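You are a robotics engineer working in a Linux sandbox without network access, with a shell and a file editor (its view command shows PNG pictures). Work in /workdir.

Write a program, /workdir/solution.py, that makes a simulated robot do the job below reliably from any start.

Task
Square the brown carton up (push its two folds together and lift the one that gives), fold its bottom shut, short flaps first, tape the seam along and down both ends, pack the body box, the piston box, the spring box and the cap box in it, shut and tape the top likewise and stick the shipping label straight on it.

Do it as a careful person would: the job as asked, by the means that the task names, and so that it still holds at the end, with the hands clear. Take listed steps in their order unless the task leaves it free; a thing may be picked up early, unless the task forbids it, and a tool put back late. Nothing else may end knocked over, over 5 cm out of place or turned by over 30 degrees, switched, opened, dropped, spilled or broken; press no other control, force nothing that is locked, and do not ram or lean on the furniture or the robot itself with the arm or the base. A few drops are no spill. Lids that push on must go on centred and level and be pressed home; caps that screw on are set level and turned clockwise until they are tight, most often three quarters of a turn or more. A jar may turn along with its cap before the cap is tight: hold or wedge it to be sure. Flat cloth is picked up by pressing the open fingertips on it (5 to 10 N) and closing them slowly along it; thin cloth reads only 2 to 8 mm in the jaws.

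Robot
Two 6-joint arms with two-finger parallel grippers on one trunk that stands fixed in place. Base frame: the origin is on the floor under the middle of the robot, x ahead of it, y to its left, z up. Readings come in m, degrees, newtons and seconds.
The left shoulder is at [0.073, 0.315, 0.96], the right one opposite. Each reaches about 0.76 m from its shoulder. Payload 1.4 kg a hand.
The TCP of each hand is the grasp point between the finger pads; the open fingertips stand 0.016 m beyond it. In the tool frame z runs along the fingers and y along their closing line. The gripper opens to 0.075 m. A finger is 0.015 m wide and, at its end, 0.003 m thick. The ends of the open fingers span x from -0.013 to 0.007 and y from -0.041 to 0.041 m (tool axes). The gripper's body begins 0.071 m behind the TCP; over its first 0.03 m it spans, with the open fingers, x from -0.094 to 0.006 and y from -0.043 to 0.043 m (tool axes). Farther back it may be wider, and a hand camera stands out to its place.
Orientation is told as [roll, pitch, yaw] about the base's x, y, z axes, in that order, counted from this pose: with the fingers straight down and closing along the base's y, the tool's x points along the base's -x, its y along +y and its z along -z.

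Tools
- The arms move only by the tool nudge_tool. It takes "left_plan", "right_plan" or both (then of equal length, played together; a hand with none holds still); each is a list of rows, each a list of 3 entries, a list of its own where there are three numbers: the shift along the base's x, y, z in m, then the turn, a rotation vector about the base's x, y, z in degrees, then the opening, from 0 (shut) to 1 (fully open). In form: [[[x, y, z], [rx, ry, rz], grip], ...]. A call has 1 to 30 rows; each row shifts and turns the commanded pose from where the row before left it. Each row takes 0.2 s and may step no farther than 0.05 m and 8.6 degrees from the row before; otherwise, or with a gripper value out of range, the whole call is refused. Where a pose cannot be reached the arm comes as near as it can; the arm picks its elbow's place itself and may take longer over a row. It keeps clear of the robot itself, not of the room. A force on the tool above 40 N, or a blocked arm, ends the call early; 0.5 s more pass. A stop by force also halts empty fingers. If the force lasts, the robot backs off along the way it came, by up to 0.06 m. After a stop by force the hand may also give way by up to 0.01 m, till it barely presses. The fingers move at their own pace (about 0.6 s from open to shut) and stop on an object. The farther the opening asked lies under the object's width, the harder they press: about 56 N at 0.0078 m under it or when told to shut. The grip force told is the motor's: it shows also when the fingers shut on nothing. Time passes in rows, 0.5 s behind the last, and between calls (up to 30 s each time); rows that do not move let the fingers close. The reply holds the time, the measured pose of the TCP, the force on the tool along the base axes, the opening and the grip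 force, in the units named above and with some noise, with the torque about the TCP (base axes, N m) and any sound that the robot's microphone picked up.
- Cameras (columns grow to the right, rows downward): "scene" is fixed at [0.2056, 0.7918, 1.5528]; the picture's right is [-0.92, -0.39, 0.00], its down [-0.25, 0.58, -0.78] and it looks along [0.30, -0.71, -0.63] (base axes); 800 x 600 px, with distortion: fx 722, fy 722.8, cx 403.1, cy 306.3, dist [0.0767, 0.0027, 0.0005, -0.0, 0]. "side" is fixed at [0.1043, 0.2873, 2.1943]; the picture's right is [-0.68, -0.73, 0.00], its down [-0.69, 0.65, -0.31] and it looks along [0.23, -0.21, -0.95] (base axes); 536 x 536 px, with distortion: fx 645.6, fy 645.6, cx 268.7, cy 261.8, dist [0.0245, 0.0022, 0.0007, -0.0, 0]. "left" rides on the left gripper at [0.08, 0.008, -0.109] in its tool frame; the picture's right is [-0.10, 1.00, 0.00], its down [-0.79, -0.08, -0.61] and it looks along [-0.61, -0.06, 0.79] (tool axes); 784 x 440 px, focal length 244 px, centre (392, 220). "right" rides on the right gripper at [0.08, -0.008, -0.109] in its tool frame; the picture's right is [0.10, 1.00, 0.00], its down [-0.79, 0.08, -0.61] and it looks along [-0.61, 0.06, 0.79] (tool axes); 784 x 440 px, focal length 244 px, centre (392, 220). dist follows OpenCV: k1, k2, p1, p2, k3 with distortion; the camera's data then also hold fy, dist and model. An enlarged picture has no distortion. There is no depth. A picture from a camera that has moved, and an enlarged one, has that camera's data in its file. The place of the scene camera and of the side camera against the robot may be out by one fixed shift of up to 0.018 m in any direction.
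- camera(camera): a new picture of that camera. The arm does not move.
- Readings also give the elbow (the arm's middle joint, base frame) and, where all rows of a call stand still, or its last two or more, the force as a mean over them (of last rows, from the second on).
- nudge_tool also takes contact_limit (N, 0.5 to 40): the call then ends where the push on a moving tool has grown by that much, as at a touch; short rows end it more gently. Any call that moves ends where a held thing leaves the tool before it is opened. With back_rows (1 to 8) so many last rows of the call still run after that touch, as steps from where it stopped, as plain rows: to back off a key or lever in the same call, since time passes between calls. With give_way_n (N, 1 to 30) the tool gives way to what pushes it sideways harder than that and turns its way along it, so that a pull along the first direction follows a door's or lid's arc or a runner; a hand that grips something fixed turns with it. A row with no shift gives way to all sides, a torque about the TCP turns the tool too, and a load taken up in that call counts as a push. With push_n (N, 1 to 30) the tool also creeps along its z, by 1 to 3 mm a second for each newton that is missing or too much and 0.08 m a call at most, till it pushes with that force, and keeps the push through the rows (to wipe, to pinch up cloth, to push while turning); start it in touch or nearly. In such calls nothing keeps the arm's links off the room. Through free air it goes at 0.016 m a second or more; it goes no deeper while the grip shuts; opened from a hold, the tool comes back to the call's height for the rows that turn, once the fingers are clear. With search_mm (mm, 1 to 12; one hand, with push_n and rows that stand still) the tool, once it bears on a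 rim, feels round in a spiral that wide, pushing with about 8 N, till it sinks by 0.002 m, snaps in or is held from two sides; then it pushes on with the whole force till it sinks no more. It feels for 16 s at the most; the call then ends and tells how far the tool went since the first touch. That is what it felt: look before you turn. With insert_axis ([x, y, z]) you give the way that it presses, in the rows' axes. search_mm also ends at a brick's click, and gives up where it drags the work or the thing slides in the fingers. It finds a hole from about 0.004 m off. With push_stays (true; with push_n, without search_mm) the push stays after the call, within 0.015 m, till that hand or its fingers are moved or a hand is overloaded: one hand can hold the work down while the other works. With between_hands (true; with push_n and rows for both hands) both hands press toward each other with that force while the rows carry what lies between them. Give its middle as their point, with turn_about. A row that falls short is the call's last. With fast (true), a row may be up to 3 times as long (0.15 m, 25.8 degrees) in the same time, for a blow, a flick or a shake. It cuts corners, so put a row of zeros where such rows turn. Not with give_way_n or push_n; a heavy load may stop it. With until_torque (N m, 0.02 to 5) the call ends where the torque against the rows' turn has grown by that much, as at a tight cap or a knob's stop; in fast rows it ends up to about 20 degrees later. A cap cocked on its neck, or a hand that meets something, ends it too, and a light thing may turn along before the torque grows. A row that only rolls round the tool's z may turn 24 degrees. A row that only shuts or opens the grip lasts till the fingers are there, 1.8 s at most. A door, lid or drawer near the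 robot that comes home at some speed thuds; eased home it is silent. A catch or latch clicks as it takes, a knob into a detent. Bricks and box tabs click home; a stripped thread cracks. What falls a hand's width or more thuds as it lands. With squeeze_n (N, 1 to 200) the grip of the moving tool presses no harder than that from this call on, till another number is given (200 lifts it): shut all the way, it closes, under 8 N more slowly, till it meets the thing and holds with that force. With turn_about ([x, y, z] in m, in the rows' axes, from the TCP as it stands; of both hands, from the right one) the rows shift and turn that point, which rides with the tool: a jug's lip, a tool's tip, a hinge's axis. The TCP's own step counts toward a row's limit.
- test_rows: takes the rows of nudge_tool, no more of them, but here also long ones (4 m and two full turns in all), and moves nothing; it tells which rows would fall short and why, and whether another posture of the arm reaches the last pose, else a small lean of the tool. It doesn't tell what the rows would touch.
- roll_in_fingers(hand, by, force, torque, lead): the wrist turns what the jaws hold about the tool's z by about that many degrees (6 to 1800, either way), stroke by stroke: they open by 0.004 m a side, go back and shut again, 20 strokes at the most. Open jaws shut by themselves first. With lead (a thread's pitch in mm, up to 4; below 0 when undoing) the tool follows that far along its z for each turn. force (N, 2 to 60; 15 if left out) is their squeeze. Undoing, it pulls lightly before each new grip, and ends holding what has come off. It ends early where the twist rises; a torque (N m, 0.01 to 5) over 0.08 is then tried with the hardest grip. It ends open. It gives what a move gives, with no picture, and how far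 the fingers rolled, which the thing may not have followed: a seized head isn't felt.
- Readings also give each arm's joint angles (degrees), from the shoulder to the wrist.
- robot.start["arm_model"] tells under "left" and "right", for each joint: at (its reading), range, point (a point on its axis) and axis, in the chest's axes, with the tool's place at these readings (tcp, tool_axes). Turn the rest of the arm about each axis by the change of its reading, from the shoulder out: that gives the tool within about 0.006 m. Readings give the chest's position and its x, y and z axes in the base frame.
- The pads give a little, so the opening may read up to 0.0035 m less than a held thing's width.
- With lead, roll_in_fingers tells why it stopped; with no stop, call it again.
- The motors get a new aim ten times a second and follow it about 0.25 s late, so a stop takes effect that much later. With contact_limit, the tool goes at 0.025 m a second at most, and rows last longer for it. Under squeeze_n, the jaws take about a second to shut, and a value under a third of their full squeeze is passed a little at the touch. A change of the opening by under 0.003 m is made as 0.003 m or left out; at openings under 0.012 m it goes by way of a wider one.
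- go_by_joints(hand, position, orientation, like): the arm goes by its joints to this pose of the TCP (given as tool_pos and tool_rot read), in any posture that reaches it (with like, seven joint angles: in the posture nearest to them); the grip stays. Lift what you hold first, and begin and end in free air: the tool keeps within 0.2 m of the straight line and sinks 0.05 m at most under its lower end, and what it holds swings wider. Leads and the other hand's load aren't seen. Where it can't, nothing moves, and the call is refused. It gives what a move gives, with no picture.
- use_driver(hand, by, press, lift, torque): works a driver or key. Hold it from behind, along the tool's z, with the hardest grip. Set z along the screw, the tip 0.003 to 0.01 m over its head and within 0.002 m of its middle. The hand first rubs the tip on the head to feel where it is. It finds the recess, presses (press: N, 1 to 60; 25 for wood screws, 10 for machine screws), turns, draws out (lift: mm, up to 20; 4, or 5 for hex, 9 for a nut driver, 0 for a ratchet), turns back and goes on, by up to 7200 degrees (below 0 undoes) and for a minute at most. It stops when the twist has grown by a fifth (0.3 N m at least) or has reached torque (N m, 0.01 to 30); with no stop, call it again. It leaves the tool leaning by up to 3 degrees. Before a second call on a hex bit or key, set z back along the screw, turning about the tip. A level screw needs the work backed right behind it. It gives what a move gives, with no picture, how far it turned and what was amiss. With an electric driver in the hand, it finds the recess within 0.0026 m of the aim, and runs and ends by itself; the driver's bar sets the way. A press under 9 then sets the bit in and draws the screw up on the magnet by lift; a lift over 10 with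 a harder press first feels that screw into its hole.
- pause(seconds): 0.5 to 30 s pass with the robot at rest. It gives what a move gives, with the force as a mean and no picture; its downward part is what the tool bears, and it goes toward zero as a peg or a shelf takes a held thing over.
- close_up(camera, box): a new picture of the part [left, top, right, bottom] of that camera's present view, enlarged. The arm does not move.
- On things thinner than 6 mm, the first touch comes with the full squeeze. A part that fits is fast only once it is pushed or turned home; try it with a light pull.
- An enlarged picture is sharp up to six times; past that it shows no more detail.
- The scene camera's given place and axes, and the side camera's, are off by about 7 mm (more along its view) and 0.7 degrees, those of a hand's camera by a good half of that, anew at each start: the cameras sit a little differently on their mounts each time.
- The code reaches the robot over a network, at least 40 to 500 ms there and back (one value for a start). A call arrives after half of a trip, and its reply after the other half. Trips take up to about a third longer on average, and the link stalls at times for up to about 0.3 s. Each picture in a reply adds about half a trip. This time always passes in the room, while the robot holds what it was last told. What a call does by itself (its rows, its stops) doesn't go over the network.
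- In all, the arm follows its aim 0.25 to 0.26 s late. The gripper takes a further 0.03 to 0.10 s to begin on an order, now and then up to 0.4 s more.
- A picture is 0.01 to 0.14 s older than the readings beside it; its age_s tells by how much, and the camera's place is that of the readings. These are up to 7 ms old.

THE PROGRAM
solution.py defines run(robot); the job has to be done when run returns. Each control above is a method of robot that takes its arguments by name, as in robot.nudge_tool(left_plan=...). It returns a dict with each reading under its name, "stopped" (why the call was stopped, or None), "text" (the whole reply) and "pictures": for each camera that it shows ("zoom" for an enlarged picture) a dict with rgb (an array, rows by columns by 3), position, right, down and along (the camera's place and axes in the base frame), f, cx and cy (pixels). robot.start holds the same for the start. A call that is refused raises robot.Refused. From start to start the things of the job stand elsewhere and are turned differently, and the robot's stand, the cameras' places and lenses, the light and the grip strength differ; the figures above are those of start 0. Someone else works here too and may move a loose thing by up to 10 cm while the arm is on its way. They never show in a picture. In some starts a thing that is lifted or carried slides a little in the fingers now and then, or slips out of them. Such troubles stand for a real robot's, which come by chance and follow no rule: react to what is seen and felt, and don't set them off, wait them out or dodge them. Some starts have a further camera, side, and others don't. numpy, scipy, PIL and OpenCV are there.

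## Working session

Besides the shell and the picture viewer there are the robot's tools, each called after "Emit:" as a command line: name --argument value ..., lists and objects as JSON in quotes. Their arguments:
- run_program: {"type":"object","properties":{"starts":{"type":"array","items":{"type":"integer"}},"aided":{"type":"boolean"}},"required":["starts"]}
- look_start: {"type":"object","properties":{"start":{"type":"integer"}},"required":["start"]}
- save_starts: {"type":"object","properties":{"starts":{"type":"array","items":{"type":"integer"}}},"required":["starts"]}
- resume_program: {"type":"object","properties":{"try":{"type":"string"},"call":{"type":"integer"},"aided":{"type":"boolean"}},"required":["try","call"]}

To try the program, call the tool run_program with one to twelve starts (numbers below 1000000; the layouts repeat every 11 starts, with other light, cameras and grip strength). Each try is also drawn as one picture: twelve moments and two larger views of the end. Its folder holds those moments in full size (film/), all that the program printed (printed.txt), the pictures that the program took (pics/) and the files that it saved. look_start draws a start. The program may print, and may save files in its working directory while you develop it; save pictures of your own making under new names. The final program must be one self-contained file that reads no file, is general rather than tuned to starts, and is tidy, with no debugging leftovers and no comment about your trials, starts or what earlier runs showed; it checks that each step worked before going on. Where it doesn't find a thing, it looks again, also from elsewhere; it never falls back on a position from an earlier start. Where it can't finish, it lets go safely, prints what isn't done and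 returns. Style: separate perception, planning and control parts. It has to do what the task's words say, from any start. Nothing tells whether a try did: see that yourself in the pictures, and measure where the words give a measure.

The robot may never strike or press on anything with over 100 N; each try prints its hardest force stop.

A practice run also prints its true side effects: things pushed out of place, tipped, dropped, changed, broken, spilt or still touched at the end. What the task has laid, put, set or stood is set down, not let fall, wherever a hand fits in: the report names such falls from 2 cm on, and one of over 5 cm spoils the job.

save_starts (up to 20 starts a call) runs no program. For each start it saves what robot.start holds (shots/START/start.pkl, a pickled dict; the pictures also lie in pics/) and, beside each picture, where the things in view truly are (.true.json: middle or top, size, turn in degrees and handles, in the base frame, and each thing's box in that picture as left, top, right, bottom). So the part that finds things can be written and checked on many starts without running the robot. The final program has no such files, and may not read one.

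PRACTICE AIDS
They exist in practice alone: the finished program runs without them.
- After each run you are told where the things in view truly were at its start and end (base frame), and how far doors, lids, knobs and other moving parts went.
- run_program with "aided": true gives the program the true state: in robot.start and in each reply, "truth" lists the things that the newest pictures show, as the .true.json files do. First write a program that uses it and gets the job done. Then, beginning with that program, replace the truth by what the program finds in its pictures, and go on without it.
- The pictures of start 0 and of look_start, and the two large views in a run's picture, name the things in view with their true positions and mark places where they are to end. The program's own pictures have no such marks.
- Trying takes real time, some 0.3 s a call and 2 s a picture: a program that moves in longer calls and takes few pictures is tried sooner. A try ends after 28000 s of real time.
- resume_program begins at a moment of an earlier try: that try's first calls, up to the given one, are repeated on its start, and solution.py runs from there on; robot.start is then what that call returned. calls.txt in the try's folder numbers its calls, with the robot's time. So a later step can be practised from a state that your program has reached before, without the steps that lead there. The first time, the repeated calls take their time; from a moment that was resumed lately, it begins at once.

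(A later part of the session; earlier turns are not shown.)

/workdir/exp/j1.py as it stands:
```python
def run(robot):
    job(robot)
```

View /workdir/tmp/m.png

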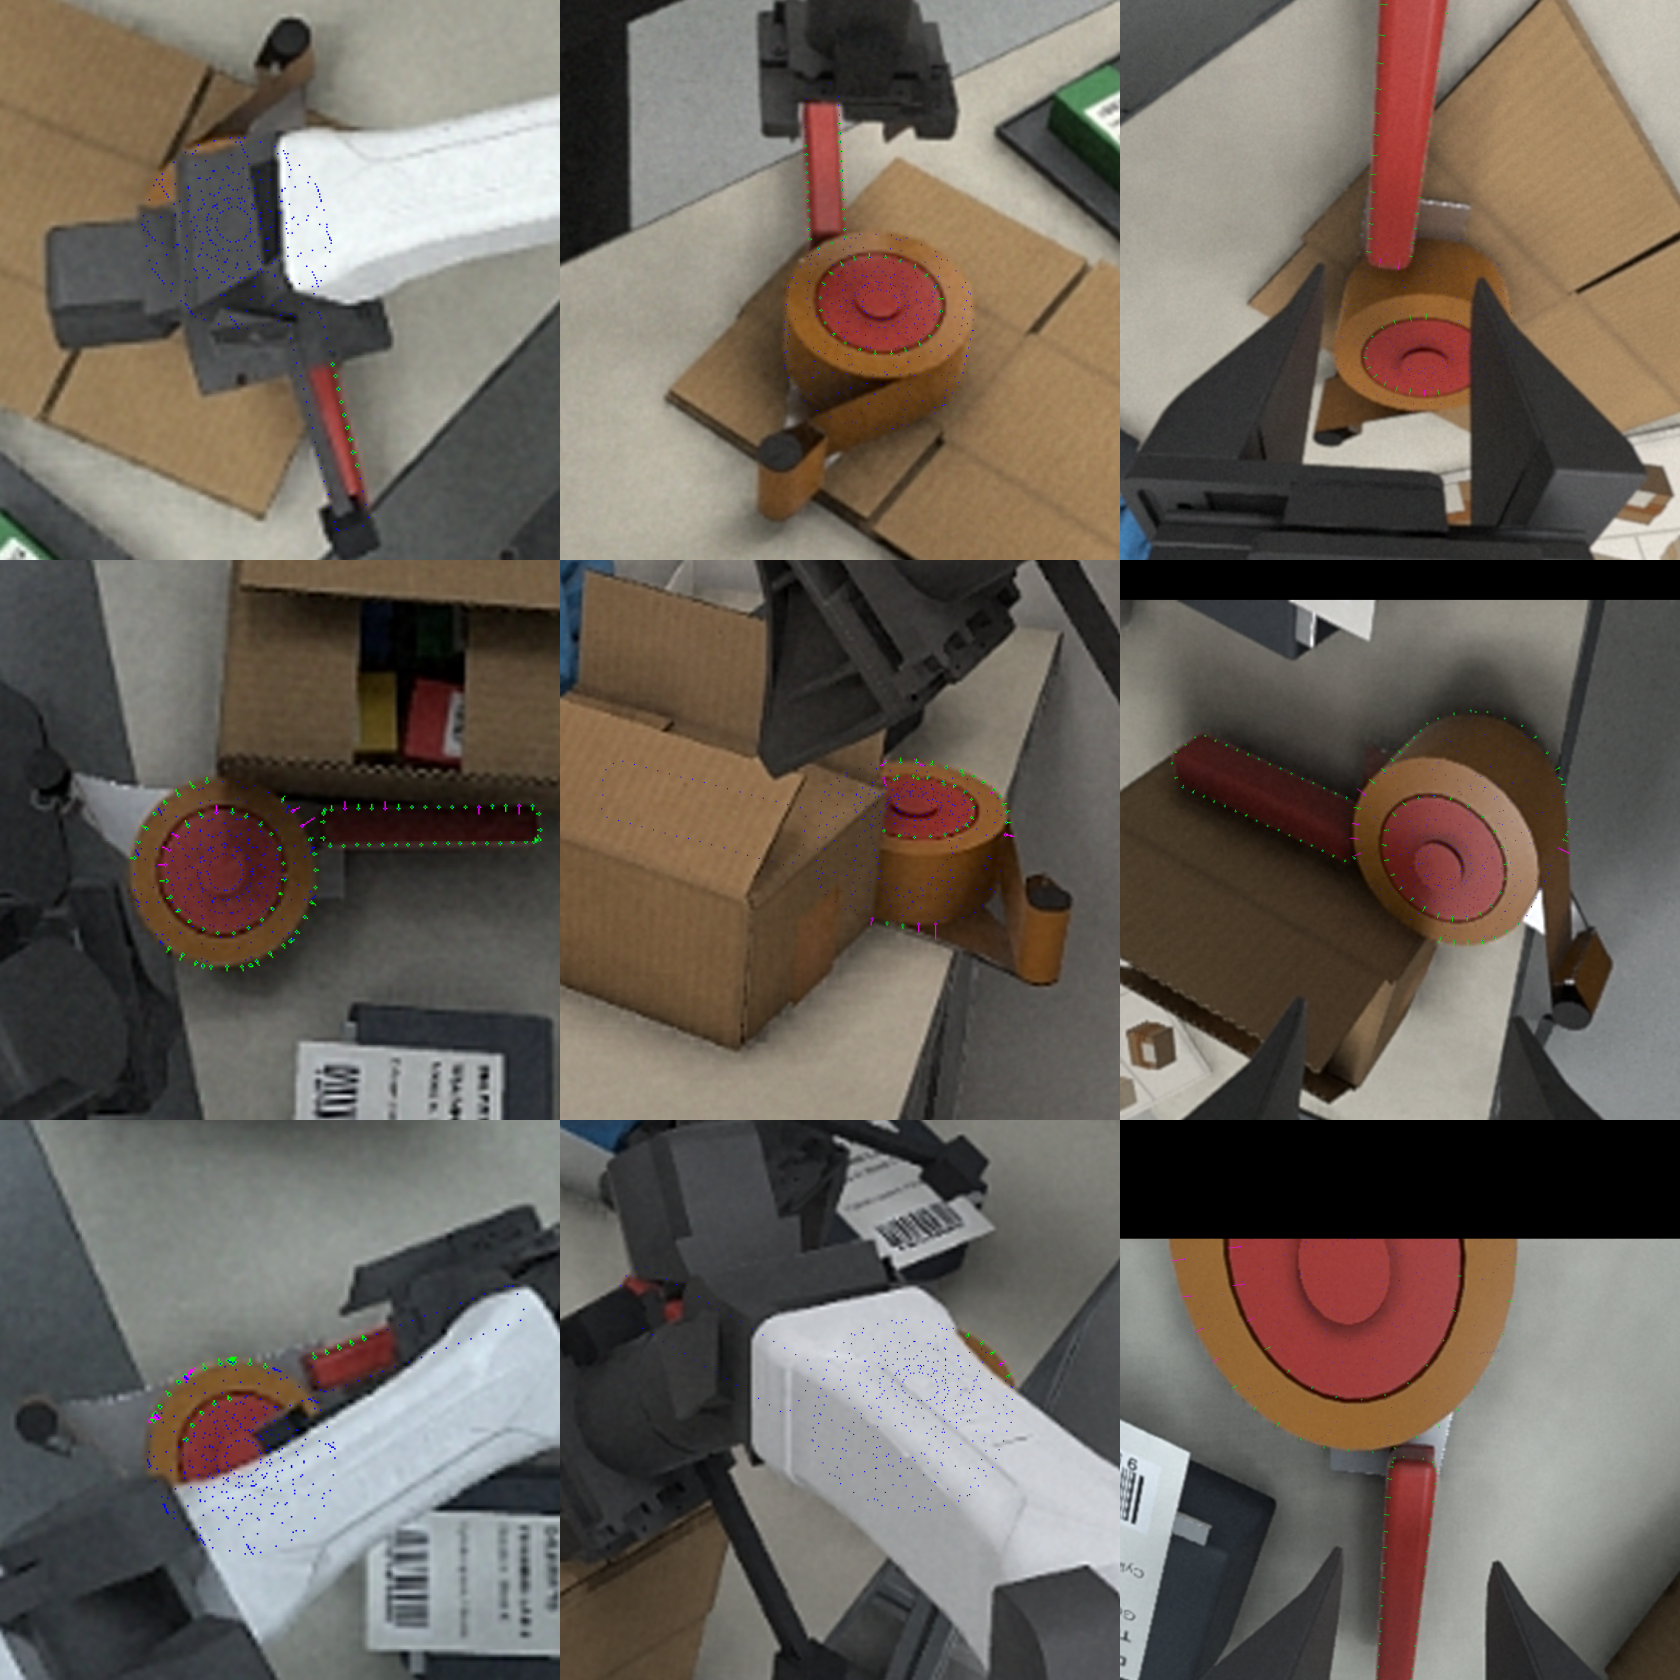

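```bash
cd /workdir; ls; wc -l src/*.py exp/m1.py exp/j1.py
```

```text
__pycache__
exp
old
pics
runs
shots
solution.py
src
start0
tmp
tools
   216 src/control.py
   132 src/dev.py
   216 src/geom.py
    10 src/keys.py
   115 src/model.py
   778 src/plan.py
   179 src/sight.py
   188 src/space.py
   634 src/steps.py
   259 src/vision.py
    70 src/world_dev.py
    45 exp/m1.py
     2 exp/j1.py
  2844 total
```

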